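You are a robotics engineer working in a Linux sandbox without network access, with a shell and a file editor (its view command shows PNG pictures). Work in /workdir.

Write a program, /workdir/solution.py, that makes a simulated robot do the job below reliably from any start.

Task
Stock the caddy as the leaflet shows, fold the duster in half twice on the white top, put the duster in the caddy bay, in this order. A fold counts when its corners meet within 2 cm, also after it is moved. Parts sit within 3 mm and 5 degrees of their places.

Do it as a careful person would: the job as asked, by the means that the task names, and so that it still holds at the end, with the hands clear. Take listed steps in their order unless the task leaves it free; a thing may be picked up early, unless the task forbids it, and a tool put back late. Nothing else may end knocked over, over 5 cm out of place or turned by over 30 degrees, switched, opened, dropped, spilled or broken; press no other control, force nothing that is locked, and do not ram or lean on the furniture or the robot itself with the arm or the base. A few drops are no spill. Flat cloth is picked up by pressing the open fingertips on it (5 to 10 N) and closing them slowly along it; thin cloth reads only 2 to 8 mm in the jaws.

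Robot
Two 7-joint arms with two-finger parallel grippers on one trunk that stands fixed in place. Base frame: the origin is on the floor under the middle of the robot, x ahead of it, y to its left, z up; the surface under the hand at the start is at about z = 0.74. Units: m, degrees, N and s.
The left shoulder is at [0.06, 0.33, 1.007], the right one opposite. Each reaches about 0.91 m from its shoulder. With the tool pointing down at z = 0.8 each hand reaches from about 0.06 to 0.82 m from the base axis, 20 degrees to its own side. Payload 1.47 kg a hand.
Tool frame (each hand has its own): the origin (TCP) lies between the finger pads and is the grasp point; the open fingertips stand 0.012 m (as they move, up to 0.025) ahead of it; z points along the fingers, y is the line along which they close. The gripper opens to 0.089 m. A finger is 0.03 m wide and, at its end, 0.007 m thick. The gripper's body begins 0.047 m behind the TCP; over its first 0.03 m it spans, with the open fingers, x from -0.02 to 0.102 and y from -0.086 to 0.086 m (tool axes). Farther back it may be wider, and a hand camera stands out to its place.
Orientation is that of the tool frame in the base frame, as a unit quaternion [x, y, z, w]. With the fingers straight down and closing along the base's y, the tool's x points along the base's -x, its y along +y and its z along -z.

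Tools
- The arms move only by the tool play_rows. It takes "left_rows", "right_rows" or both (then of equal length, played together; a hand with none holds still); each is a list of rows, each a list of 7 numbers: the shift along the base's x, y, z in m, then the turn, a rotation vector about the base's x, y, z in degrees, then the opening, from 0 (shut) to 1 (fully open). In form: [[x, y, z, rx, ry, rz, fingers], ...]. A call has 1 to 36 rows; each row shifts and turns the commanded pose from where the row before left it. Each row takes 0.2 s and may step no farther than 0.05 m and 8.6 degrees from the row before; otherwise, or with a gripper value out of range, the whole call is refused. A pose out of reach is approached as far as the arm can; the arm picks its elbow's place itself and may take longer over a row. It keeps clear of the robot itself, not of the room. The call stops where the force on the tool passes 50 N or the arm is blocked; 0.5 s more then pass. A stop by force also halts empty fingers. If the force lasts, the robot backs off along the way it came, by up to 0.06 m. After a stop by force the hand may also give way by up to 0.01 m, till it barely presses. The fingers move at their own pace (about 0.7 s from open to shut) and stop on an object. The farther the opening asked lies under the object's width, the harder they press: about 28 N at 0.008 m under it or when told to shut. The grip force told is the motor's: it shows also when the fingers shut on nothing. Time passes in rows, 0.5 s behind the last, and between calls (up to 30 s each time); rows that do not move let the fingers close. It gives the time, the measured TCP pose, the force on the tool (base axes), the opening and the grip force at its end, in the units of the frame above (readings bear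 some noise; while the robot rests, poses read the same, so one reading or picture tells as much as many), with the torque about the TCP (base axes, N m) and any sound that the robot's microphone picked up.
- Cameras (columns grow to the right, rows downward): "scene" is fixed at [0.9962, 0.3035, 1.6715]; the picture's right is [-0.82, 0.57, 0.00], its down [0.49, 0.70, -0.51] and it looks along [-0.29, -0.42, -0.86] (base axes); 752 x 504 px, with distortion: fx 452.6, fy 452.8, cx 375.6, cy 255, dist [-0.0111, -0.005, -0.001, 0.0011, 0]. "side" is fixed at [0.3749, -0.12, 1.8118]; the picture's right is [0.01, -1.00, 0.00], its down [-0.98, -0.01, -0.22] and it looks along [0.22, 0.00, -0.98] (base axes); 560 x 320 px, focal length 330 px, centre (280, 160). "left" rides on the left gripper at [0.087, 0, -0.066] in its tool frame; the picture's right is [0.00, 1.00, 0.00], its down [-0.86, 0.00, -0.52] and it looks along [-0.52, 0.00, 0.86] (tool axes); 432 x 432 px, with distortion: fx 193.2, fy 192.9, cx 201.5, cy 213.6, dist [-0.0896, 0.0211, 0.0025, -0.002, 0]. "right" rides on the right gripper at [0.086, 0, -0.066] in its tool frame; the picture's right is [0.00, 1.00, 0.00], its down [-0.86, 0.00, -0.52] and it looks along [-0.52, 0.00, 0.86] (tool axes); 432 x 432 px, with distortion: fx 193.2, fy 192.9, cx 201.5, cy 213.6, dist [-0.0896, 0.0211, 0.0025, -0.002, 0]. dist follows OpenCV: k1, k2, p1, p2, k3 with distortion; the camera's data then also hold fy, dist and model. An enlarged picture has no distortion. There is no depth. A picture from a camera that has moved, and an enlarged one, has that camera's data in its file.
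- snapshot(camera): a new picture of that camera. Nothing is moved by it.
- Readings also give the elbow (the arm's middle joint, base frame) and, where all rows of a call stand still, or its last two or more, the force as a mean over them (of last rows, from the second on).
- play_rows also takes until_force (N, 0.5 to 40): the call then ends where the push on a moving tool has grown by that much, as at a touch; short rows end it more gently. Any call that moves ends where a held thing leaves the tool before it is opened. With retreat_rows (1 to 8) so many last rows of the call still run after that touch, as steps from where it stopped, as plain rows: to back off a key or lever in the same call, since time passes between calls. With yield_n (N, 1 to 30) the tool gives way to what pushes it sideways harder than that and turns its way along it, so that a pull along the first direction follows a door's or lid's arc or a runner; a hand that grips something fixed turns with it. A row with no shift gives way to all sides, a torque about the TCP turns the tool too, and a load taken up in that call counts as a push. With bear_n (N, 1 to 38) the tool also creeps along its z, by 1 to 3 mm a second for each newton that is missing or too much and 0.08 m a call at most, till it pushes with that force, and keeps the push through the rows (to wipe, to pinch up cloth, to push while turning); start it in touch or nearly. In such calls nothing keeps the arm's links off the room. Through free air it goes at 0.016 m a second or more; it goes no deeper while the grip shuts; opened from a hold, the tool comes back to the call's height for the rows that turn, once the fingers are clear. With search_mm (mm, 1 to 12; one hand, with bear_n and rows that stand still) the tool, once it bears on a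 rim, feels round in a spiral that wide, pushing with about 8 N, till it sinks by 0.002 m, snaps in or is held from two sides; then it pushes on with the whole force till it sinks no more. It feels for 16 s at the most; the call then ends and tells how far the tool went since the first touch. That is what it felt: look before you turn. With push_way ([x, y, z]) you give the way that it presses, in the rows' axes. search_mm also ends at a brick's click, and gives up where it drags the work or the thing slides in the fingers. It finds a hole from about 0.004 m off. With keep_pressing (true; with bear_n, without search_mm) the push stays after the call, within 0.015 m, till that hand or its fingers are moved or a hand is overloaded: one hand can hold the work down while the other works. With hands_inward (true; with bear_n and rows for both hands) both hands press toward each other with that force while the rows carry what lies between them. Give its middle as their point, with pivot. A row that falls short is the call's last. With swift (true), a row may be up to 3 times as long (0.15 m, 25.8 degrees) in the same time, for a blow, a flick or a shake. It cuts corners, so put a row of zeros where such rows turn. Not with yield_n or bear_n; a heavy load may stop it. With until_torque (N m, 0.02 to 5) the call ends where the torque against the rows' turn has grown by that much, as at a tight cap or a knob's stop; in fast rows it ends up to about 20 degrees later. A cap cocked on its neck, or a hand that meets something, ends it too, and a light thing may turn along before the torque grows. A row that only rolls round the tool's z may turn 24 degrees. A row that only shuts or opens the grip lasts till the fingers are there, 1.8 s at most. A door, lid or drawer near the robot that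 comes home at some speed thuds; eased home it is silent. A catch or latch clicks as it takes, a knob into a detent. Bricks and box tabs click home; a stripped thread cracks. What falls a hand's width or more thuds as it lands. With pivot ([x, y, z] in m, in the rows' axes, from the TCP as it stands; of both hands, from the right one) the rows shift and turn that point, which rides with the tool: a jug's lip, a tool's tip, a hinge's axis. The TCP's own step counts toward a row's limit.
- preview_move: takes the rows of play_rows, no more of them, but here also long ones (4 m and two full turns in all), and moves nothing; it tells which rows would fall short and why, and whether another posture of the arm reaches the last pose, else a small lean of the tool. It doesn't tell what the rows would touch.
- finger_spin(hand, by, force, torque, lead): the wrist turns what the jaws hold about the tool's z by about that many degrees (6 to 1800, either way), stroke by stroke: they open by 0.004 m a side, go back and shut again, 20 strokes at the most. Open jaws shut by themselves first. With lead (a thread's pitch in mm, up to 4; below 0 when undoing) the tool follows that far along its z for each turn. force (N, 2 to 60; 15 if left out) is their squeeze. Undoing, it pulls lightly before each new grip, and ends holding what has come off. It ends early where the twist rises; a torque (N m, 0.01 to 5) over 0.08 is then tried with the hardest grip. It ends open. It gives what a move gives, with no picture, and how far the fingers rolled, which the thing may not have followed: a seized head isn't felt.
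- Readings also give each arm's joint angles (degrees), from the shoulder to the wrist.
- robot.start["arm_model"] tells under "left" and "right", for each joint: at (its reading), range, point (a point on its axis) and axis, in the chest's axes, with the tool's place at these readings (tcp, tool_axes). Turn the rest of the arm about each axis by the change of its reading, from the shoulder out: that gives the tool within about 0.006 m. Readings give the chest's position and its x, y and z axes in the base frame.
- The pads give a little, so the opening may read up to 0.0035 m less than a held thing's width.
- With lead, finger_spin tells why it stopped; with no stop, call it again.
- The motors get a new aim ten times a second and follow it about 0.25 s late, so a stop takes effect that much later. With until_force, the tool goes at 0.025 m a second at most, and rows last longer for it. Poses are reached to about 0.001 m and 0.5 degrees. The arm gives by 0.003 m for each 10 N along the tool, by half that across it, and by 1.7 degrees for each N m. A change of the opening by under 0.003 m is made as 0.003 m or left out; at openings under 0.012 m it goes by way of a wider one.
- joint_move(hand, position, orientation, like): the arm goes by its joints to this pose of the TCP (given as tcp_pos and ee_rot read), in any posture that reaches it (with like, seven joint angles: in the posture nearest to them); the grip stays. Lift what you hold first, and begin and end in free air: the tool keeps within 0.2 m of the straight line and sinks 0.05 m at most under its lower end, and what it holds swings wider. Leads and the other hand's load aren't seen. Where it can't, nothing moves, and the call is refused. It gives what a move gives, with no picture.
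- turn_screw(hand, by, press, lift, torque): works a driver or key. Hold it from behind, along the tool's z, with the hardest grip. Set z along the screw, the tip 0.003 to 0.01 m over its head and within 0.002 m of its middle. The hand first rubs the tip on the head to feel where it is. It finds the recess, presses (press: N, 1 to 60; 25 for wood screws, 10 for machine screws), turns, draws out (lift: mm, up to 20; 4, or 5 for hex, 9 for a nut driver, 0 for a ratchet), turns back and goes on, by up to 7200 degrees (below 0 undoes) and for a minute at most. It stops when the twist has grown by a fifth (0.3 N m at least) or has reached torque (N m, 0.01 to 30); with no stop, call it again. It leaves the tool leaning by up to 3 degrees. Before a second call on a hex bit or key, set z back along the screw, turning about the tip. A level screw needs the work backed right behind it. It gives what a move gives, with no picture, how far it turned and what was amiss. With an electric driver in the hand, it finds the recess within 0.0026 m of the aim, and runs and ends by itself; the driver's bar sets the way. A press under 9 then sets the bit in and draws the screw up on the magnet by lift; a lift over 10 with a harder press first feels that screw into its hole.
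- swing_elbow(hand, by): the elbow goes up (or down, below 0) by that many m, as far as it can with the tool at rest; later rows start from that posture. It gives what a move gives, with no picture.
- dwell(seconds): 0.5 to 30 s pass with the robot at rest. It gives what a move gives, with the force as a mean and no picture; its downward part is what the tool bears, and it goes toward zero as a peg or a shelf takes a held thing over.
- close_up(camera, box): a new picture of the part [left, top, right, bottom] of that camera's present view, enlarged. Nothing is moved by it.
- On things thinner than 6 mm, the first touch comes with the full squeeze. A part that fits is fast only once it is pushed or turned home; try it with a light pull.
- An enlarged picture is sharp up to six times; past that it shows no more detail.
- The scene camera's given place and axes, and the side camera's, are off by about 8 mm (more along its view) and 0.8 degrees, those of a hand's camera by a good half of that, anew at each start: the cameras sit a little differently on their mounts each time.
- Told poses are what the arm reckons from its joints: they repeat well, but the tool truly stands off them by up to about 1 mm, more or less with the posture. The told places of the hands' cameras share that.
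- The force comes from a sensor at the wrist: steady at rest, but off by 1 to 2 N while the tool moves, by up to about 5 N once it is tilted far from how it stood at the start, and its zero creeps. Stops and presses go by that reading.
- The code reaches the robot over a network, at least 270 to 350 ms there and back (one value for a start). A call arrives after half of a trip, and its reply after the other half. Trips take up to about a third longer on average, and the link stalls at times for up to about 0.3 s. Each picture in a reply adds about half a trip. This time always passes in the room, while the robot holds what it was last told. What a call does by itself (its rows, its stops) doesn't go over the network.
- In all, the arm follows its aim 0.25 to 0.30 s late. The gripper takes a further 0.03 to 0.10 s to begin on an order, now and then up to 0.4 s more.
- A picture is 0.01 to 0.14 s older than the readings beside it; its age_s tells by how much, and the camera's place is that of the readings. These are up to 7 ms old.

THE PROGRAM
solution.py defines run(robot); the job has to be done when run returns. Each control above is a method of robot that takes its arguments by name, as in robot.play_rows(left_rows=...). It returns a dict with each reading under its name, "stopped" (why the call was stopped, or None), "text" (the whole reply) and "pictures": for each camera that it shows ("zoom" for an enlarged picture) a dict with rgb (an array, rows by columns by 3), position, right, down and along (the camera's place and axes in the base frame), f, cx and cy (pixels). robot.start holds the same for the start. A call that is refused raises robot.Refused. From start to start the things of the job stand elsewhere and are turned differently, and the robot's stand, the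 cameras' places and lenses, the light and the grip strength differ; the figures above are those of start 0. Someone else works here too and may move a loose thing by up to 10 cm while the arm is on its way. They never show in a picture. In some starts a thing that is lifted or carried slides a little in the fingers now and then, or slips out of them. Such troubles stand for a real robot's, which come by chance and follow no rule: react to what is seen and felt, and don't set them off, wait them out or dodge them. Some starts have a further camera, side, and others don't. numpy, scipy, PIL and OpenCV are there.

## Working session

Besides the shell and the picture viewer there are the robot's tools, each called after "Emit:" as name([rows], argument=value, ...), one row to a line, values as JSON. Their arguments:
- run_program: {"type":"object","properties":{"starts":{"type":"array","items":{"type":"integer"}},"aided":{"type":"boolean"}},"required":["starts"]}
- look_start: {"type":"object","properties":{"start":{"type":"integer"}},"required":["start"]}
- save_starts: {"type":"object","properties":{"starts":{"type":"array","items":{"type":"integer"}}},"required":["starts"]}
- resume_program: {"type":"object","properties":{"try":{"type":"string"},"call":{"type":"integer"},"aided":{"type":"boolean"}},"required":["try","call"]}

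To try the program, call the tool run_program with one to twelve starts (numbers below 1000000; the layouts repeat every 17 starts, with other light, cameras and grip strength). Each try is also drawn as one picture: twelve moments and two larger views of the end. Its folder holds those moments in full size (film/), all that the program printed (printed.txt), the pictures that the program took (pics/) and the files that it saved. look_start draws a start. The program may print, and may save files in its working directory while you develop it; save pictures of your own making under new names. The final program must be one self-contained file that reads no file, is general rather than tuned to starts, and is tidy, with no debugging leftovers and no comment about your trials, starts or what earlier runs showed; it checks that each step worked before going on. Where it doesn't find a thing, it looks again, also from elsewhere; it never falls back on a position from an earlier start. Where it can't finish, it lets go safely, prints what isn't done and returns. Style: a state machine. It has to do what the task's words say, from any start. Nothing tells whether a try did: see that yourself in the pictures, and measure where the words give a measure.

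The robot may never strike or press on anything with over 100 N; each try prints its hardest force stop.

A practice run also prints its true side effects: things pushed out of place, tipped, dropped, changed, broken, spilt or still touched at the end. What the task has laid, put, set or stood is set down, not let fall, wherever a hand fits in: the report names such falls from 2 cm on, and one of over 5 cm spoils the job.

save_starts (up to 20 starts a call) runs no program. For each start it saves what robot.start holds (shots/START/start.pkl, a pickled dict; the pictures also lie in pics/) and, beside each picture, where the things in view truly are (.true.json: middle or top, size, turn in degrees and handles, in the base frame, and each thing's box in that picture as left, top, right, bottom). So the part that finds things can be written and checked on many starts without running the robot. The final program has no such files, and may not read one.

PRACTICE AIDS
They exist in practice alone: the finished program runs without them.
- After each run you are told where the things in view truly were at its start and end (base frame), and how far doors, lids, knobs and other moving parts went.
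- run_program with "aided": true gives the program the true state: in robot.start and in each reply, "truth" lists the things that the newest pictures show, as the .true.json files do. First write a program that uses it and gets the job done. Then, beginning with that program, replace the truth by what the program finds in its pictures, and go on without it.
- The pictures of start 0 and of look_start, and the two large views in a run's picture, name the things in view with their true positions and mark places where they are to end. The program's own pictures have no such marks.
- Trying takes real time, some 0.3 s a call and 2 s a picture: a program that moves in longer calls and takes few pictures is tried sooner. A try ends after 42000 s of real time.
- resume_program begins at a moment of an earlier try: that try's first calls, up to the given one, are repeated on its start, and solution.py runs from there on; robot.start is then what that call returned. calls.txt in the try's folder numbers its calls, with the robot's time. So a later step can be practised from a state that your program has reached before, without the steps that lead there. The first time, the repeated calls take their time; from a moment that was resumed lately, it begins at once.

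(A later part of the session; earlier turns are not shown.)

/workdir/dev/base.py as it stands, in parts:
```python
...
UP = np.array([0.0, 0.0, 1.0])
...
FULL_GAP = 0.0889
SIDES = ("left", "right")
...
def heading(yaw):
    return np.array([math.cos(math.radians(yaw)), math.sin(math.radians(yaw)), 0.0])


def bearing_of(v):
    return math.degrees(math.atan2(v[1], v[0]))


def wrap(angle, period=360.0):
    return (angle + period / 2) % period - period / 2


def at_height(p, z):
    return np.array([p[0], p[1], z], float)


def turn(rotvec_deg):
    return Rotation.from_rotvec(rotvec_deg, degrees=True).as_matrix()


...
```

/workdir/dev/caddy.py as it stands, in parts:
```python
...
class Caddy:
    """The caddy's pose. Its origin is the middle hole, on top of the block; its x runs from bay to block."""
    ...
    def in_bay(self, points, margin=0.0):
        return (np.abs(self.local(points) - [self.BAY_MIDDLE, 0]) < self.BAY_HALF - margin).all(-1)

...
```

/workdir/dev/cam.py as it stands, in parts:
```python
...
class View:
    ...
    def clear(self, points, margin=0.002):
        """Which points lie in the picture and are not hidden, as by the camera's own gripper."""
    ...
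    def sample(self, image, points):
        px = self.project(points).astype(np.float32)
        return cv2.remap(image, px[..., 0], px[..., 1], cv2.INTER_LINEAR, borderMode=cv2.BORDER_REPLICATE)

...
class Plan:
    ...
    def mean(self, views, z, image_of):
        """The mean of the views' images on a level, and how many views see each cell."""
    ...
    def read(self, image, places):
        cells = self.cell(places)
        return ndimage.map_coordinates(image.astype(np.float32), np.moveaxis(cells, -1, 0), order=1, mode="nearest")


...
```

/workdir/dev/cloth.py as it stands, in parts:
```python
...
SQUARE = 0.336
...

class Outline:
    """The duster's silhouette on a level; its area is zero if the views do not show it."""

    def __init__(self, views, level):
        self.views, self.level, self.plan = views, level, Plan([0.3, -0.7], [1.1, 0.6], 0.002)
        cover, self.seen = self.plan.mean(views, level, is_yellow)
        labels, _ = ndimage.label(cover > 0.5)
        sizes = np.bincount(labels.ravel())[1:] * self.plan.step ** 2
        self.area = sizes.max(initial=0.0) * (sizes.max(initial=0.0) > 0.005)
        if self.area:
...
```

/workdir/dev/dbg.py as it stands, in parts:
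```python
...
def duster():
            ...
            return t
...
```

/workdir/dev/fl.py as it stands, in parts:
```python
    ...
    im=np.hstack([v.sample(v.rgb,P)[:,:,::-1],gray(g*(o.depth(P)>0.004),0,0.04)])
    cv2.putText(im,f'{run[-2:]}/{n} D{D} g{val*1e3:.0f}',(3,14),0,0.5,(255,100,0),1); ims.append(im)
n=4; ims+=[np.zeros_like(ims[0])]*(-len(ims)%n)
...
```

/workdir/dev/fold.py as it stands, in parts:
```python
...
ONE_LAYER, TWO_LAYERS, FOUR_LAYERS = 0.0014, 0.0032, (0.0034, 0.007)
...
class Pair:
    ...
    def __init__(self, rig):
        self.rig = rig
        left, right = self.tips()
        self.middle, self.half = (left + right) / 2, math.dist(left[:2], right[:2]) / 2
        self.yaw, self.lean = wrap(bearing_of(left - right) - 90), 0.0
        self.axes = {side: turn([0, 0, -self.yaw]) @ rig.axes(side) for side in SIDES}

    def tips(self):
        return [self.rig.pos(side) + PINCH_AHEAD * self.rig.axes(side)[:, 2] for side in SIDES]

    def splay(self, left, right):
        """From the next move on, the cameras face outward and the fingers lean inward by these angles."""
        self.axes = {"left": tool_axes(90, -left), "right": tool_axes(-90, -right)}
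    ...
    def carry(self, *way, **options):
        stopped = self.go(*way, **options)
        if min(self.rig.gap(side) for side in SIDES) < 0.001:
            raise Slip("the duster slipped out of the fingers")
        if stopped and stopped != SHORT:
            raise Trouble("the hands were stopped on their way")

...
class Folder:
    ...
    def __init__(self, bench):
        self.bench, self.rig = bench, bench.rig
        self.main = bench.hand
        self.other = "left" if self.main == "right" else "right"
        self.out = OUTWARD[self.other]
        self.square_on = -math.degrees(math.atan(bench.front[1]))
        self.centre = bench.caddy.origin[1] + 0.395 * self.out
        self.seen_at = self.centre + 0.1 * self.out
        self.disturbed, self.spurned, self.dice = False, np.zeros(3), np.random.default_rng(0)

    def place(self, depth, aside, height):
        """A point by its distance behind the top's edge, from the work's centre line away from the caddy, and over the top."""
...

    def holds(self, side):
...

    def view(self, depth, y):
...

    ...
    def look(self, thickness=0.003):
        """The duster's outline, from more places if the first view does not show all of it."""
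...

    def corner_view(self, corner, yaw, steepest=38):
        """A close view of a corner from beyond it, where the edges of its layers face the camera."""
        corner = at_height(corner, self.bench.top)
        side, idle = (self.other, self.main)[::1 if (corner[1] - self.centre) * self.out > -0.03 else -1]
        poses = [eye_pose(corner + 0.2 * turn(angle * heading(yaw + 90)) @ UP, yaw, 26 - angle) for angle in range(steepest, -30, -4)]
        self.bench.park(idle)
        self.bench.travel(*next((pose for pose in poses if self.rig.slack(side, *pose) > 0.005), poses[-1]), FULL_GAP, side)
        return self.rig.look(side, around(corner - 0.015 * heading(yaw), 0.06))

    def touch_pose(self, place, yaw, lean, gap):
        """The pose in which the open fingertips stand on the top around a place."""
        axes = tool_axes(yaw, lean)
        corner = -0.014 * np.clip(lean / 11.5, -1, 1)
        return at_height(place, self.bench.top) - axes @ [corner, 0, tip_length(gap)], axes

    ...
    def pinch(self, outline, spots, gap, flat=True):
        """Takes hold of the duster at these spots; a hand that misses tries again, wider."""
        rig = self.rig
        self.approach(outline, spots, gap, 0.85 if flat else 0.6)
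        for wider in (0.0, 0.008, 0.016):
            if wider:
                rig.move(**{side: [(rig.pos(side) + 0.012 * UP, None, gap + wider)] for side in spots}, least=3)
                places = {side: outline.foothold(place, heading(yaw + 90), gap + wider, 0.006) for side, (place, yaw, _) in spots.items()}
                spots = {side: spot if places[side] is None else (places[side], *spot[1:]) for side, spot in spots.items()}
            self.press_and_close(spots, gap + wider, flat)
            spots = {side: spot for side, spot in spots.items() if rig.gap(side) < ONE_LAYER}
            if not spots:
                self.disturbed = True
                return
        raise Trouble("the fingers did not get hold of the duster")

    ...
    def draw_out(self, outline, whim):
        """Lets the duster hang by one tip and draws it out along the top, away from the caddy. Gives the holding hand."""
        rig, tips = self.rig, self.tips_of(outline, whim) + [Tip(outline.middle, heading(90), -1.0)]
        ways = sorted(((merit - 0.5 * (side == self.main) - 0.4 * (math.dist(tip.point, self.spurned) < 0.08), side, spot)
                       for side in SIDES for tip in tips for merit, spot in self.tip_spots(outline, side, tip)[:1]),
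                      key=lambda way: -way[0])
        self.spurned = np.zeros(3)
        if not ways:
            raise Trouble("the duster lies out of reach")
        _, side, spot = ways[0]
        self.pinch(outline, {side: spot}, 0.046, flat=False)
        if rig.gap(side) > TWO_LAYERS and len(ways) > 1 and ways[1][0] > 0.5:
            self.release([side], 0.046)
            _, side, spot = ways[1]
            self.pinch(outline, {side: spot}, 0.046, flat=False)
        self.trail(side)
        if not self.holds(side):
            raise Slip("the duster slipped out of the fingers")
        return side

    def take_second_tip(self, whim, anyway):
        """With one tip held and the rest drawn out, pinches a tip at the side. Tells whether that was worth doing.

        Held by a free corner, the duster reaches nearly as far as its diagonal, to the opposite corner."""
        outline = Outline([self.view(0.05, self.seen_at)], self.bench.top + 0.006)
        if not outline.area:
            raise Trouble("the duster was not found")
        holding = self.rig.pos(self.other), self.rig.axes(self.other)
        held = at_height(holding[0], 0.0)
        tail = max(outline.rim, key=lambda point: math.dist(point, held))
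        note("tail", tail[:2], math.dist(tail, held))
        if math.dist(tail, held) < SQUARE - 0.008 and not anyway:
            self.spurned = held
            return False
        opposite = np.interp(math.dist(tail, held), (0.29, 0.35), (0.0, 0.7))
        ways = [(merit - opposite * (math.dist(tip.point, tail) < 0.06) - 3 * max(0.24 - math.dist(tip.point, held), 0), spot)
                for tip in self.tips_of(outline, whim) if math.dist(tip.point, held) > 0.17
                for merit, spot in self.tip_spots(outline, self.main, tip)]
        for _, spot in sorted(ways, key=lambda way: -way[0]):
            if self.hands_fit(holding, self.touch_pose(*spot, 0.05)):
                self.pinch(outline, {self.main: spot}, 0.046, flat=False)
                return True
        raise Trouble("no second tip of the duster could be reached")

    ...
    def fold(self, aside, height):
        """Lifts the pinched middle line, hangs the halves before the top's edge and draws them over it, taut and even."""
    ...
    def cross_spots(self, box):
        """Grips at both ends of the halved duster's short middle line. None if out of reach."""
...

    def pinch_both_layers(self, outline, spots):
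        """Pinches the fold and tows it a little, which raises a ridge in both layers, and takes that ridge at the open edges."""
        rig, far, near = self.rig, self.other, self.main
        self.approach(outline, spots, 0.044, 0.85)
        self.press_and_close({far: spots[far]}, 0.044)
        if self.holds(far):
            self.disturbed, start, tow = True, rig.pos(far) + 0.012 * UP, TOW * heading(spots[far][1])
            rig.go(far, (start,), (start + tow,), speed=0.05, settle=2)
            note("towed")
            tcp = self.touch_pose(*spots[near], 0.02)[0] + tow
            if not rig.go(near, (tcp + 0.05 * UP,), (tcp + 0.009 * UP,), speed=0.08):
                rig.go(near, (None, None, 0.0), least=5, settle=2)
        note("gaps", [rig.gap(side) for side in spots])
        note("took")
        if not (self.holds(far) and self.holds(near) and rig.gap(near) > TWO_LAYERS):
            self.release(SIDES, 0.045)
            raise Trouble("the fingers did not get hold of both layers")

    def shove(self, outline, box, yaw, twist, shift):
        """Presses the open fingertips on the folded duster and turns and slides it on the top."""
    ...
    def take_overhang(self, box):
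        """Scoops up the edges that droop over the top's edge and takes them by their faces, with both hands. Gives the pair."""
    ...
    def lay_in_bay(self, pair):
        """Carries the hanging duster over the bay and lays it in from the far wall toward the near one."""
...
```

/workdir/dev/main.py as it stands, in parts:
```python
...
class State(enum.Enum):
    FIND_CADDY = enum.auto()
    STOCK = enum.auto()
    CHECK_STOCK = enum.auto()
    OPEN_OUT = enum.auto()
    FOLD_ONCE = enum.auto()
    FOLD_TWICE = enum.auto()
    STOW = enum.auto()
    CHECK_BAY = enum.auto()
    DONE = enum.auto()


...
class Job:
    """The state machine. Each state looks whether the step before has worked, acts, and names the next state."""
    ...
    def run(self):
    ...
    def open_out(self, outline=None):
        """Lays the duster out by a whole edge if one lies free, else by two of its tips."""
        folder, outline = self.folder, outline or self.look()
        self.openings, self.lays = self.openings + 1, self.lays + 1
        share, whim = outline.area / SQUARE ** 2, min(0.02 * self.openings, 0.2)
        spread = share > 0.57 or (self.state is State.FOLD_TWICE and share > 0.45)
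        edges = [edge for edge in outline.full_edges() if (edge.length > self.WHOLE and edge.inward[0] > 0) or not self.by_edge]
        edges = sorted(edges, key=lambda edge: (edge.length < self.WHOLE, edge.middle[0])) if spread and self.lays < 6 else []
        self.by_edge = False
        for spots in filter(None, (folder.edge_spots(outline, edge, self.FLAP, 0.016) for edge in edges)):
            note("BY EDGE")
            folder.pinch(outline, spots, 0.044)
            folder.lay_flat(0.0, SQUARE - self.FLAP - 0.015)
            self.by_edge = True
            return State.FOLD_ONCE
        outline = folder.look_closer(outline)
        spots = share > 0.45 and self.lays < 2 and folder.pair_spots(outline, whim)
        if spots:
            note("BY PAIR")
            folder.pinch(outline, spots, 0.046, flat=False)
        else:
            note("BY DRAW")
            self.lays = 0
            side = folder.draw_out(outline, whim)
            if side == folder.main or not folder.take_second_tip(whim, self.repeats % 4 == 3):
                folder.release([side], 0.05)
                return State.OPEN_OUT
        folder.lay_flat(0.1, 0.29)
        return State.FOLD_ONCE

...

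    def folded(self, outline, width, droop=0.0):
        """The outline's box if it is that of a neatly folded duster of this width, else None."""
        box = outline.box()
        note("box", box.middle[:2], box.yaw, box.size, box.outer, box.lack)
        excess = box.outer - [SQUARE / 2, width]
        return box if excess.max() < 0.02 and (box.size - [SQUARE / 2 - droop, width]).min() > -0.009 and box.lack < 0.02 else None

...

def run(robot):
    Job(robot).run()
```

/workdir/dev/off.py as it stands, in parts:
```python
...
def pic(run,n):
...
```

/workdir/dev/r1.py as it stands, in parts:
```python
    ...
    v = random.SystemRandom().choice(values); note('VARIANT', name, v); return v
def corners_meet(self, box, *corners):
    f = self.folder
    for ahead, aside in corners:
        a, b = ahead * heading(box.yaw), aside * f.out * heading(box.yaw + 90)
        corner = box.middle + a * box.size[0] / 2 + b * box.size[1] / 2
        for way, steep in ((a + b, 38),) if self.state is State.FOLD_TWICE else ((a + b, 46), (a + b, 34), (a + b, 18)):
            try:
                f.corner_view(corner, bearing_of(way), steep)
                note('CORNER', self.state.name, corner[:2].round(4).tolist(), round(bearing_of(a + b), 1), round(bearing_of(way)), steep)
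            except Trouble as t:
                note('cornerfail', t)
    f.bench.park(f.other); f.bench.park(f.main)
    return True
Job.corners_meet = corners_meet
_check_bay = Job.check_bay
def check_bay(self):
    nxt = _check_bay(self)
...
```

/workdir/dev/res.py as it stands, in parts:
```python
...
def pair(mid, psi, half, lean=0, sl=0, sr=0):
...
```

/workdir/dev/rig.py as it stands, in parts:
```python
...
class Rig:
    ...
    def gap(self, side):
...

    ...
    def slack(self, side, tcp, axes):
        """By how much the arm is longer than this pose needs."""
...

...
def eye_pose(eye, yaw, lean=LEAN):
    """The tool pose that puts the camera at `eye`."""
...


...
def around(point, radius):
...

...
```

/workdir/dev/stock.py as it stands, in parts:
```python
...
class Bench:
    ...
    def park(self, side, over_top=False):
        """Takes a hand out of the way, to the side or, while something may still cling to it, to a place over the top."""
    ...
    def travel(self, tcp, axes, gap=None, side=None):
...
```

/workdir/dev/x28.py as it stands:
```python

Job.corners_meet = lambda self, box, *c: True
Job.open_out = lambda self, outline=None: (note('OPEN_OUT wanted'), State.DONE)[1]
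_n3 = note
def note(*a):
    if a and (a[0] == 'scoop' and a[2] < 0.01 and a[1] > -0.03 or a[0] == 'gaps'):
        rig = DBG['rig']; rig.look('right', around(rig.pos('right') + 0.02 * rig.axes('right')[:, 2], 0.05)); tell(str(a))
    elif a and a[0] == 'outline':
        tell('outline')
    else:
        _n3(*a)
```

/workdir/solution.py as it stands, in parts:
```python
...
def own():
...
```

View /workdir/v/a.png

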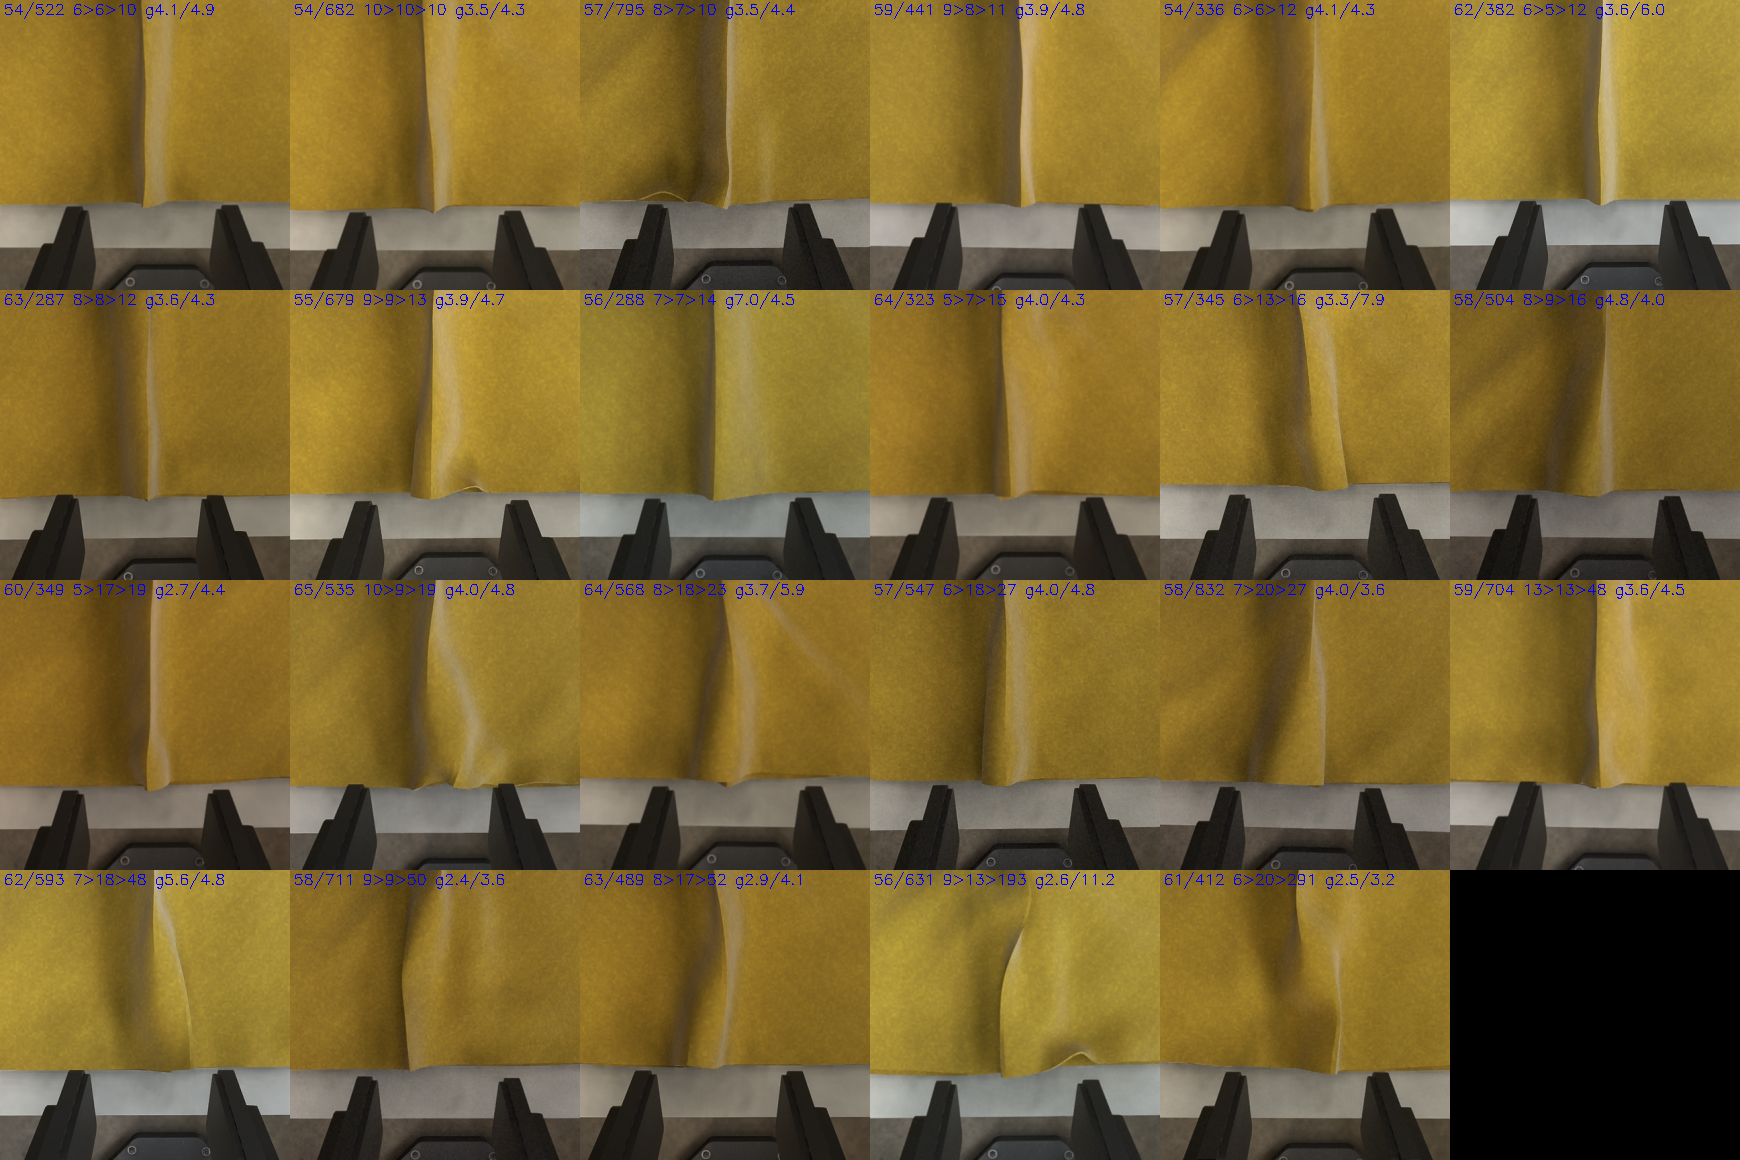

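```bash
cd /workdir/dev && sed -i 's/; ims.append(im)$/; ims.append(cv2.resize(im,(360,180)))/' fl.py && python3 fl.py CHECK_BAY 074 076 && echo ok
```

```text
ok
```

View /workdir/v/a.png

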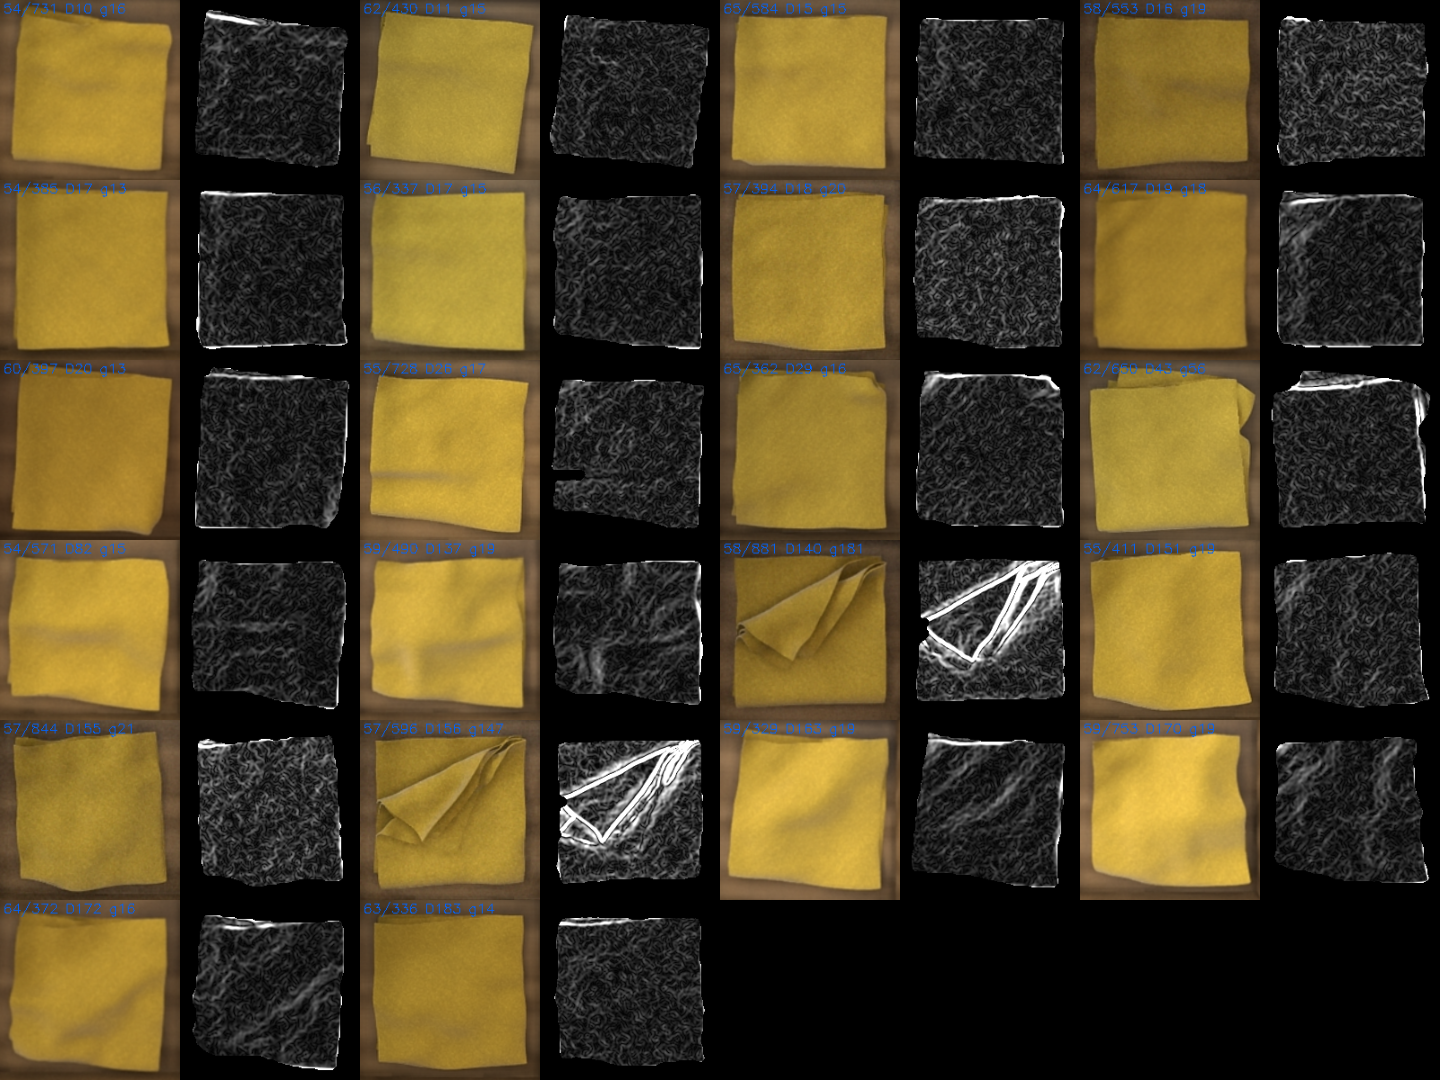

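```bash
cd /workdir/dev && python3 - <<'E'
s=open('cloth.py').read()
s=s.replace('''class Outline:
''','''def corner_spread(view, corner, first, second):
    """At a folded corner whose edges leave it these two ways: how blunt it is, and how far within it the top layer ends."""
    step = 0.0005
    steps = np.arange(-50, 130) * step
    points = corner + steps[:, None, None] * first + steps[:, None] * second
    cells = np.argwhere(ndimage.binary_opening((view.sample(view.yellow, points) > 0.12) & view.clear(points))[:120, :120])
    if not len(cells) or cells.min(0).max() > 90:
        return np.full(2, np.inf)
    light = np.log(view.sample(view.light, points) + 0.02)
    shadows = np.max([ndimage.gaussian_filter(light, wide) - ndimage.gaussian_filter(light, narrow)
                      for wide, narrow in (((3, 5), (1, 5)), ((5, 3), (5, 1)))], axis=0)
    diagonal = cells.min(0)[:, None] + np.arange(80)
    lines = np.flatnonzero(shadows[tuple(diagonal)] > 0.016)
    return step * np.array([np.linalg.norm(cells - cells.min(0), axis=1).min(), lines.max(initial=0)])


class Outline:
''')
s=s.replace('''    def tips(self):
        """The points that stand out, each with the way it points and how much it looks like a free, flat corner."""
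        light = np.log(self.plan.mean(self.views, self.level, lambda view: view.light)[0] + 0.02)
        creases = np.hypot(*np.gradient(ndimage.gaussian_filter(light, 0.7)))
''','''    def creases(self):
        """How sharply the light changes in each cell, as it does at a fold or at a layer's edge."""
        light = np.log(self.plan.mean(self.views, self.level, lambda view: view.light)[0] + 0.02)
        return np.hypot(*np.gradient(ndimage.gaussian_filter(light, 0.7)))

    def smooth(self):
        """Whether no flap lies turned back on the duster."""
        note("smooth", np.sort(self.creases()[self.depths > 0.022])[-15:-14])
        return (self.creases()[self.depths > 0.022] > 0.07).sum() < 15

    def tips(self):
        """The points that stand out, each with the way it points and how much it looks like a free, flat corner."""
        creases = self.creases()
''')
open('cloth.py','w').write(s)

s=open('fold.py').read()
old=s[s.index("    def corner_view"):s.index("    def touch_pose")]
s=s.replace(old,'''    def corner_spread(self, box, aside, height, steepest):
        """Judges a near corner of the folded duster from beyond it, where the edges of its layers face the camera."""
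        first, second = heading(box.yaw), -aside * self.out * heading(box.yaw + 90)
        corner = at_height(box.middle - (box.size[0] * first + box.size[1] * second) / 2, self.bench.top + height)
        yaw = bearing_of(-first - second)
        side, idle = (self.other, self.main) if aside > 0 else (self.main, self.other)
        poses = [eye_pose(corner + 0.2 * turn(angle * heading(yaw + 90)) @ UP, yaw, 26 - angle) for angle in range(steepest, -30, -4)]
        self.bench.park(idle)
        self.bench.travel(*next((pose for pose in poses if self.rig.slack(side, *pose) > 0.005), poses[-1]), FULL_GAP, side)
        spread = corner_spread(self.rig.look(side, around(corner - 0.015 * heading(yaw), 0.06)), corner, first, second)
        note("CORNER", corner[:2].round(4).tolist(), round(yaw, 1), steepest, (spread * 1e3).round(1))
        self.bench.park(side)
        return spread

''')
s=s.replace('''        self.yaw, self.lean = wrap(bearing_of(left - right) - 90), 0.0
''','''        self.yaw, self.lean, self.least_gap = wrap(bearing_of(left - right) - 90), 0.0, 0.001
''')
s=s.replace('''        if min(self.rig.gap(side) for side in SIDES) < 0.001:
            raise Slip''','''        if min(self.rig.gap(side) for side in SIDES) < self.least_gap:
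            raise Slip''')
s=s.replace('''        self.disturbed = True
        pair.carry((self.place(0.003''','''        self.disturbed, pair.least_gap = True, FOUR_LAYERS[0]
        pair.carry((self.place(0.003''')
s=s.replace('''        if self.holds(far):
            self.disturbed, start, tow''','''        if rig.gap(far) > TWO_LAYERS:
            self.disturbed, start, tow''')
s=s.replace("self.disturbed, self.spurned, self.dice = False, np.zeros(3), np.random.default_rng(0)","self.disturbed, self.hint, self.dice = False, (np.zeros(3), 0.0), np.random.default_rng(0)")
s=s.replace('''        ways = sorted(((merit - 0.5 * (side == self.main) - 0.4 * (math.dist(tip.point, self.spurned) < 0.08), side, spot)
''','''        (known, worth), self.hint = self.hint, (np.zeros(3), 0.0)
        ways = sorted(((merit - 0.5 * (side == self.main) + worth * (math.dist(tip.point, known) < 0.08), side, spot)
''')
s=s.replace("        self.spurned = np.zeros(3)\n","")
s=s.replace("            self.spurned = held\n","            self.hint = held, -0.4\n")
open('fold.py','w').write(s)

s=open('main.py').read()
s=s.replace("(self.state is State.FOLD_TWICE and share > 0.45)","(self.state is State.FOLD_TWICE and share > 0.43)")
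old=s[s.index("    def folded("):s.index("def run(robot)")]
s=s.replace(old,'''    def folded(self, outline, width, excess, lack):
        """The outline's box if it is that of a duster folded to this width, else None. Layers that are askew make it larger."""
        box = outline.box()
        note("box", box.middle[:2], box.yaw, box.size, box.outer, box.lack)
        beyond = np.array([box.size, box.outer]) - [SQUARE / 2, width]
        return box if beyond.min() > -0.009 - lack / 3 and beyond.max() < excess and box.lack < lack and outline.smooth() else None

    def corners_meet(self, box, sides, height, steepest, blunt):
        """Whether all layers end together at the near corners on these sides."""
        return all((self.folder.corner_spread(box, aside, height, steepest) < (blunt, 0.013)).all() for aside in sides)

    def fold_twice(self):
        folder, outline = self.folder, self.look()
        box = self.folded(outline, SQUARE, 0.012, 0.012)
        spots = box and folder.cross_spots(box)
        if not spots or not self.corners_meet(box, (1, -1), 0.002, 38, 0.009):
            return self.open_out(outline)
        folder.pinch_both_layers(outline, spots)
        folder.fold(-0.05, 0.018)
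        return State.CHECK_FOLD

    def check_fold(self):
        outline = self.look(0.006)
        box = self.folded(outline, SQUARE / 2, 0.011, 0.009)
        if box and box.size[0] > SQUARE / 2 and self.corners_meet(box, (-1,), 0.002, 42, 0.006):
            return State.STOW
        self.folder.hint = outline.middle - SQUARE / 4 * np.array([1, self.folder.out, 0]), 0.6
        return self.open_out(outline)

    def stow(self):
        """Slides the open edges out over the top's edge, takes the duster by them and lays it in the bay."""
        folder, outline = self.folder, self.look(0.006)
        box = self.folded(outline, SQUARE / 2, 0.02, 0.02)
        if not box or self.repeats > 5:
            return self.open_out(outline)
        goal = folder.place(SQUARE / 2 + 0.003 - self.OVERHANG - box.size[0] / 2, -0.04, 0.0)
        shift = goal - at_height(box.middle, self.bench.top)
        twist = folder.square_on - box.yaw
        if abs(shift[0]) > 0.005 or abs(shift[1]) > 0.03 or abs(twist) > 4:
            folder.shove(outline, box, box.yaw, twist, shift)
            return State.STOW
        folder.lay_in_bay(folder.take_overhang(box))
        return State.CHECK_BAY

    def check_bay(self):
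        outline = self.look(Caddy.FLOOR + 0.006)
        box = self.folded(outline, SQUARE / 2, 0.02, 0.02)
        if box and self.bench.caddy.in_bay(outline.rim, -0.003).all() and self.corners_meet(box, (-1,), Caddy.FLOOR + 0.002, 34, 0.008):
            return State.DONE
        return self.open_out(outline)


''')
s=s.replace("    STOW = enum.auto()\n","    CHECK_FOLD = enum.auto()\n    STOW = enum.auto()\n")
open('main.py','w').write(s)

s=open('r1.py').read()
old=s[s.index("def corners_meet"):s.index("_check_bay = ")]
s=s.replace(old,'''_cm = Job.corners_meet
def corners_meet(self, *a):
    ok = _cm(self, *a); note('VERDICT', self.state.name, ok)
    return ok
Job.corners_meet = corners_meet
''')
open('r1.py','w').write(s)
E
sed -i 's/^Job.corners_meet = lambda.*$//' x28.py; grep -n "spurned\|hint" *.py | grep -v "^x" ; cat > sm.py <<'E'
exec(open('off.py').read())
import re
def note(*a): print(*a,end=' ')
for st0 in ('FOLD_TWICE','STOW','CHECK_BAY'):
  print('\n',st0)
  for d in sorted(glob.glob('/workdir/runs/074*')):
    n=0;prev=st=''
    for l in open(d+'/log.txt'):
        m=re.match(r'(\d+) pic',l)
        if m: n=int(m[1])
        w=l.split()
        if len(w)<2 or w[0]!='#': continue
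        if w[1]=='STATE': prev,st=st,w[2]
        m=re.search(r'TRUE (\[[^]]*\])',l)
        if w[1]=='outline' and st==st0 and m:
            D=eval(m[1]); o=Outline([pic(os.path.basename(d),n)],0.752 if st=='CHECK_BAY' else 0.745)
            print('D%d:%.0f'%(D[1] if st=='FOLD_TWICE' else D[-1],1e3*np.sort(o.creases()[o.depths>0.022])[-15]),end=' ')
E
python3 sm.py
```

```text
fold.py:73:        self.disturbed, self.hint, self.dice = False, (np.zeros(3), 0.0), np.random.default_rng(0)
fold.py:272:        (known, worth), self.hint = self.hint, (np.zeros(3), 0.0)
fold.py:301:            self.hint = held, -0.4
main.py:189:        self.folder.hint = outline.middle - SQUARE / 4 * np.array([1, self.folder.out, 0]), 0.6

 FOLD_TWICE
D6:23 D5:22 D10:23 D20:35 D9:24 D6:23 D9:28 D6:29 D6:31 D8:35 D7:32 D9:31 D9:35 D16:19 D9:18 D13:23 D8:30 D5:25 D6:23 D8:26 D8:27 D8:24 D5:22 D9:24 D16:26 D10:41 D20:34 D18:23 
 STOW
D12:23 D12:23 D10:24 D9:25 D10:25 D9:25 D25:32 D26:30 D13:31 D21:25 D14:25 D18:26 D193:32 D16:31 D16:30 D27:38 D26:33 D10:36 D14:39 D16:31 D16:33 D50:94 D27:31 D26:32 D17:29 D21:21 D11:20 D16:20 D48:26 D56:30 D19:24 D19:23 D12:21 D17:22 D48:24 D46:36 D43:25 D12:24 D13:26 D52:28 D15:23 D14:24 D23:46 D23:33 D20:33 D19:25 D19:25 D20:29 D49:35 D42:23 
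 CHECK_BAY
D17:19 D82:24 D10:25 D151:32 D26:25 D17:23 D18:27 D156:221 D155:29 D16:26 D140:214 D163:33 D137:34 D170:32 D20:19 D11:21 D43:42 D183:21 D172:27 D19:33 D29:23 D15:24 
```

```bash
cd /workdir/dev && python3 - <<'E'
s=open('r1.py').read()
s=s.replace("_check_bay = Job.check_bay\n",'''_check_fold = Job.check_fold
def check_fold(self):
    self.open_out = lambda outline: outline
    try: nxt = _check_fold(self)
    finally: del self.open_out
    if nxt is State.STOW: note('F2 ACCEPT'); return nxt
    note('F2 REJECT')
    if AGAIN and duster():
        c = own()
        if max(math.dist(a, b) for a in c for b in c) < 0.035:
            self.corners_meet(nxt.box(), (-1,), 0.002, 42, 0.006)
            return State.STOW
    return self.open_out(nxt)
Job.check_fold = check_fold
_check_bay = Job.check_bay
''')
open('r1.py','w').write(s)
E
./gx 074_start64 334 CHECK_FOLD "x25.py" 3; sed -n '/^33[2-7] /p' ../runs/074_start64/log.txt | cut -c1-100; python3 -m pyflakes ../solution.py 2>/dev/null | head
```

```text
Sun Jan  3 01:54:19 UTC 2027
332 play_ t747.1/1998 |l[0.6625 0.0346 0.8938] F[ 0.5 -0.7  0.4] g30.1/0 J[22, 66, 12, 26, -7, 97, 1
333 joint t750.5/2000 |l[0.6294 0.3701 1.0795] F[ 0.4 -0.5  0. ] g30.1/0 J[13, -4, -18, 114, 2, 39, 
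334 joint t753.6/2002 |r[ 0.6303 -0.3706  1.0799] F[ 0.   0.2 -1.4] g30.4/0 J[7, -4, -12, 114, 2, 39
335 play_ t756.4/2004 |r[ 0.5028 -0.0297  0.9787] F[ 0.3 -0.2 -1.1] g88.7/0 J[18, -2, 21, 126, -31, 
336 pic right 
337 joint t758.9/2007 |l[0.4595 0.3295 1.0792] F[ 0.3 -1.   0.1] g30.1/0 J[7, -38, -6, 143, -6, 45, 
```

```bash
cd /workdir/dev && cat > x29.py <<'E'

Job.open_out = lambda self, outline=None: (note('OPEN_OUT wanted'), State.DONE)[1]
_st = Job.stow
def stow(self):
    note('cf', self.check_fold()); return _st(self)
Job.stow = stow
E
./gx 074_start64 351 STOW "x25.py x29.py"
```

```text
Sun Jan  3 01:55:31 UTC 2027
```

Emit:
resume_program(try="074_start64", call=351, aided=true)

```text
start 64: the program ran to its end; ended at 884 s after 42 calls; force stops 0; side effects: none; picture: runs/078_start64/film.png
truly, at the start (base frame, m): spare capacitor middle [0.55, -0.203, 0.766], turned -97.0 degrees; spare capacitor middle [0.642, -0.153, 0.766], turned -94.0 degrees; spare capacitor middle [0.526, -0.056, 0.766], turned -86.0 degrees; spare capacitor middle [0.688, 0.065, 0.766], turned -92.0 degrees; spare capacitor middle [0.758, -0.186, 0.766], turned -87.0 degrees; spare bearing middle [0.572, -0.149, 0.745], turned -81.0 degrees; spare bearing middle [0.757, -0.111, 0.745], turned -69.0 degrees; spare bearing middle [0.651, -0.095, 0.745], turned -98.0 degrees; rubber bobbin middle [0.576, 0.038, 0.753], turned -71.0 degrees; rubber bobbin middle [0.697, -0.164, 0.753], turned -87.0 degrees; duster middle [0.671, 0.211, 0.761], its own corners [[0.72, 0.25, 0.741], [0.786, 0.159, 0.742], [0.646, 0.246, 0.792], [0.588, 0.315, 0.744]], 22% lying open; white top top [0.845, -0.065, 0.74], turned -90.0 degrees; caddy bay top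 [0.649, -0.375, 0.746], turned -90.0 degrees; wooden caddy middle [0.71, -0.375, 0.769], turned -90.0 degrees
truly, at the end (base frame, m): spare capacitor middle [0.857, -0.471, 0.772], turned -106.0 degrees; spare capacitor middle [0.857, -0.423, 0.772], turned -100.0 degrees; spare capacitor middle [0.857, -0.279, 0.772], turned -102.0 degrees; spare capacitor middle [0.857, -0.374, 0.772], turned -111.0 degrees; spare capacitor middle [0.857, -0.327, 0.772], turned -95.0 degrees; spare bearing middle [0.799, -0.278, 0.773], turned -90.0 degrees; spare bearing middle [0.798, -0.374, 0.773], turned -76.0 degrees; spare bearing middle [0.798, -0.327, 0.773], turned -107.0 degrees; rubber bobbin middle [0.798, -0.422, 0.781], turned -87.0 degrees; rubber bobbin middle [0.799, -0.47, 0.781], turned -97.0 degrees; duster middle [0.65, -0.371, 0.749], its own corners [[0.564, -0.443, 0.749], [0.572, -0.445, 0.752], [0.572, -0.446, 0.747], [0.563, -0.442, 0.747]], 26% lying open; white top top [0.845, -0.065, 0.74], turned -90.0 degrees; caddy bay top [0.65, -0.375, 0.746], turned -90.0 degrees; wooden caddy middle [0.71, -0.375, 0.769], turned -90.0 degrees
in bay 868.0
Done: the caddy is stocked and the duster lies folded in its bay.
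```

```bash
cd /workdir/dev && ./ll 078 "#|short|rror" 200
```

```text
 # STATE STOW 781.8
 # outline .23 True [ .553 -.020] TRUE [4,9,10,12,13,14] [[-22,-102,-19][-22,-104,-10][-13,-101,-11][-21,-100,-22]]
 # box [ .551 -.020] -.193 [.161 .165] [.166 .172] .014
 # F2 REJECT
 # OPEN_OUT wanted
 # cf State.DONE
 # outline .23 True [ .553 -.020] TRUE [4,9,10,12,13,14] [[-22,-102,-19][-22,-104,-10][-13,-101,-11][-21,-100,-22]]
 # box [ .552 -.021 ] .211 [.159 .164] [.164 .168] .008
 # smooth [.027]
 # gaps [.004,.004]
 # over bay TRUE [3,4,4,14,15,17] [[188,-443,212][191,-444,211][201,-447,203][190,-441,209]]
 # STATE CHECK_BAY 854.2
 # outline .25 True [ .654 -.369] TRUE [2,5,9,9,10,11] [[67,-443,9][75,-445,12][75,-446,7][66,-442,7]]
 # box [ .653 -.369] -3.002 [.169 .168] [.179 .173] .004
 # smooth [.025]
 # CORNER [.564,-.449] -138.0 34 [ 4.6 12.5]
 # VERDICT CHECK_BAY True
 # SUCCESS
```

```bash
cd /workdir/dev && rm -rf ../dev_bak79 && cp -r ../dev ../dev_bak79 && ./go 0 0 OPEN_OUT 19 1; df -h /workdir | tail -1
```

```text
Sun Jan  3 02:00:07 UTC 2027
/dev/vda        252G  9.2G   72G  12% /
```

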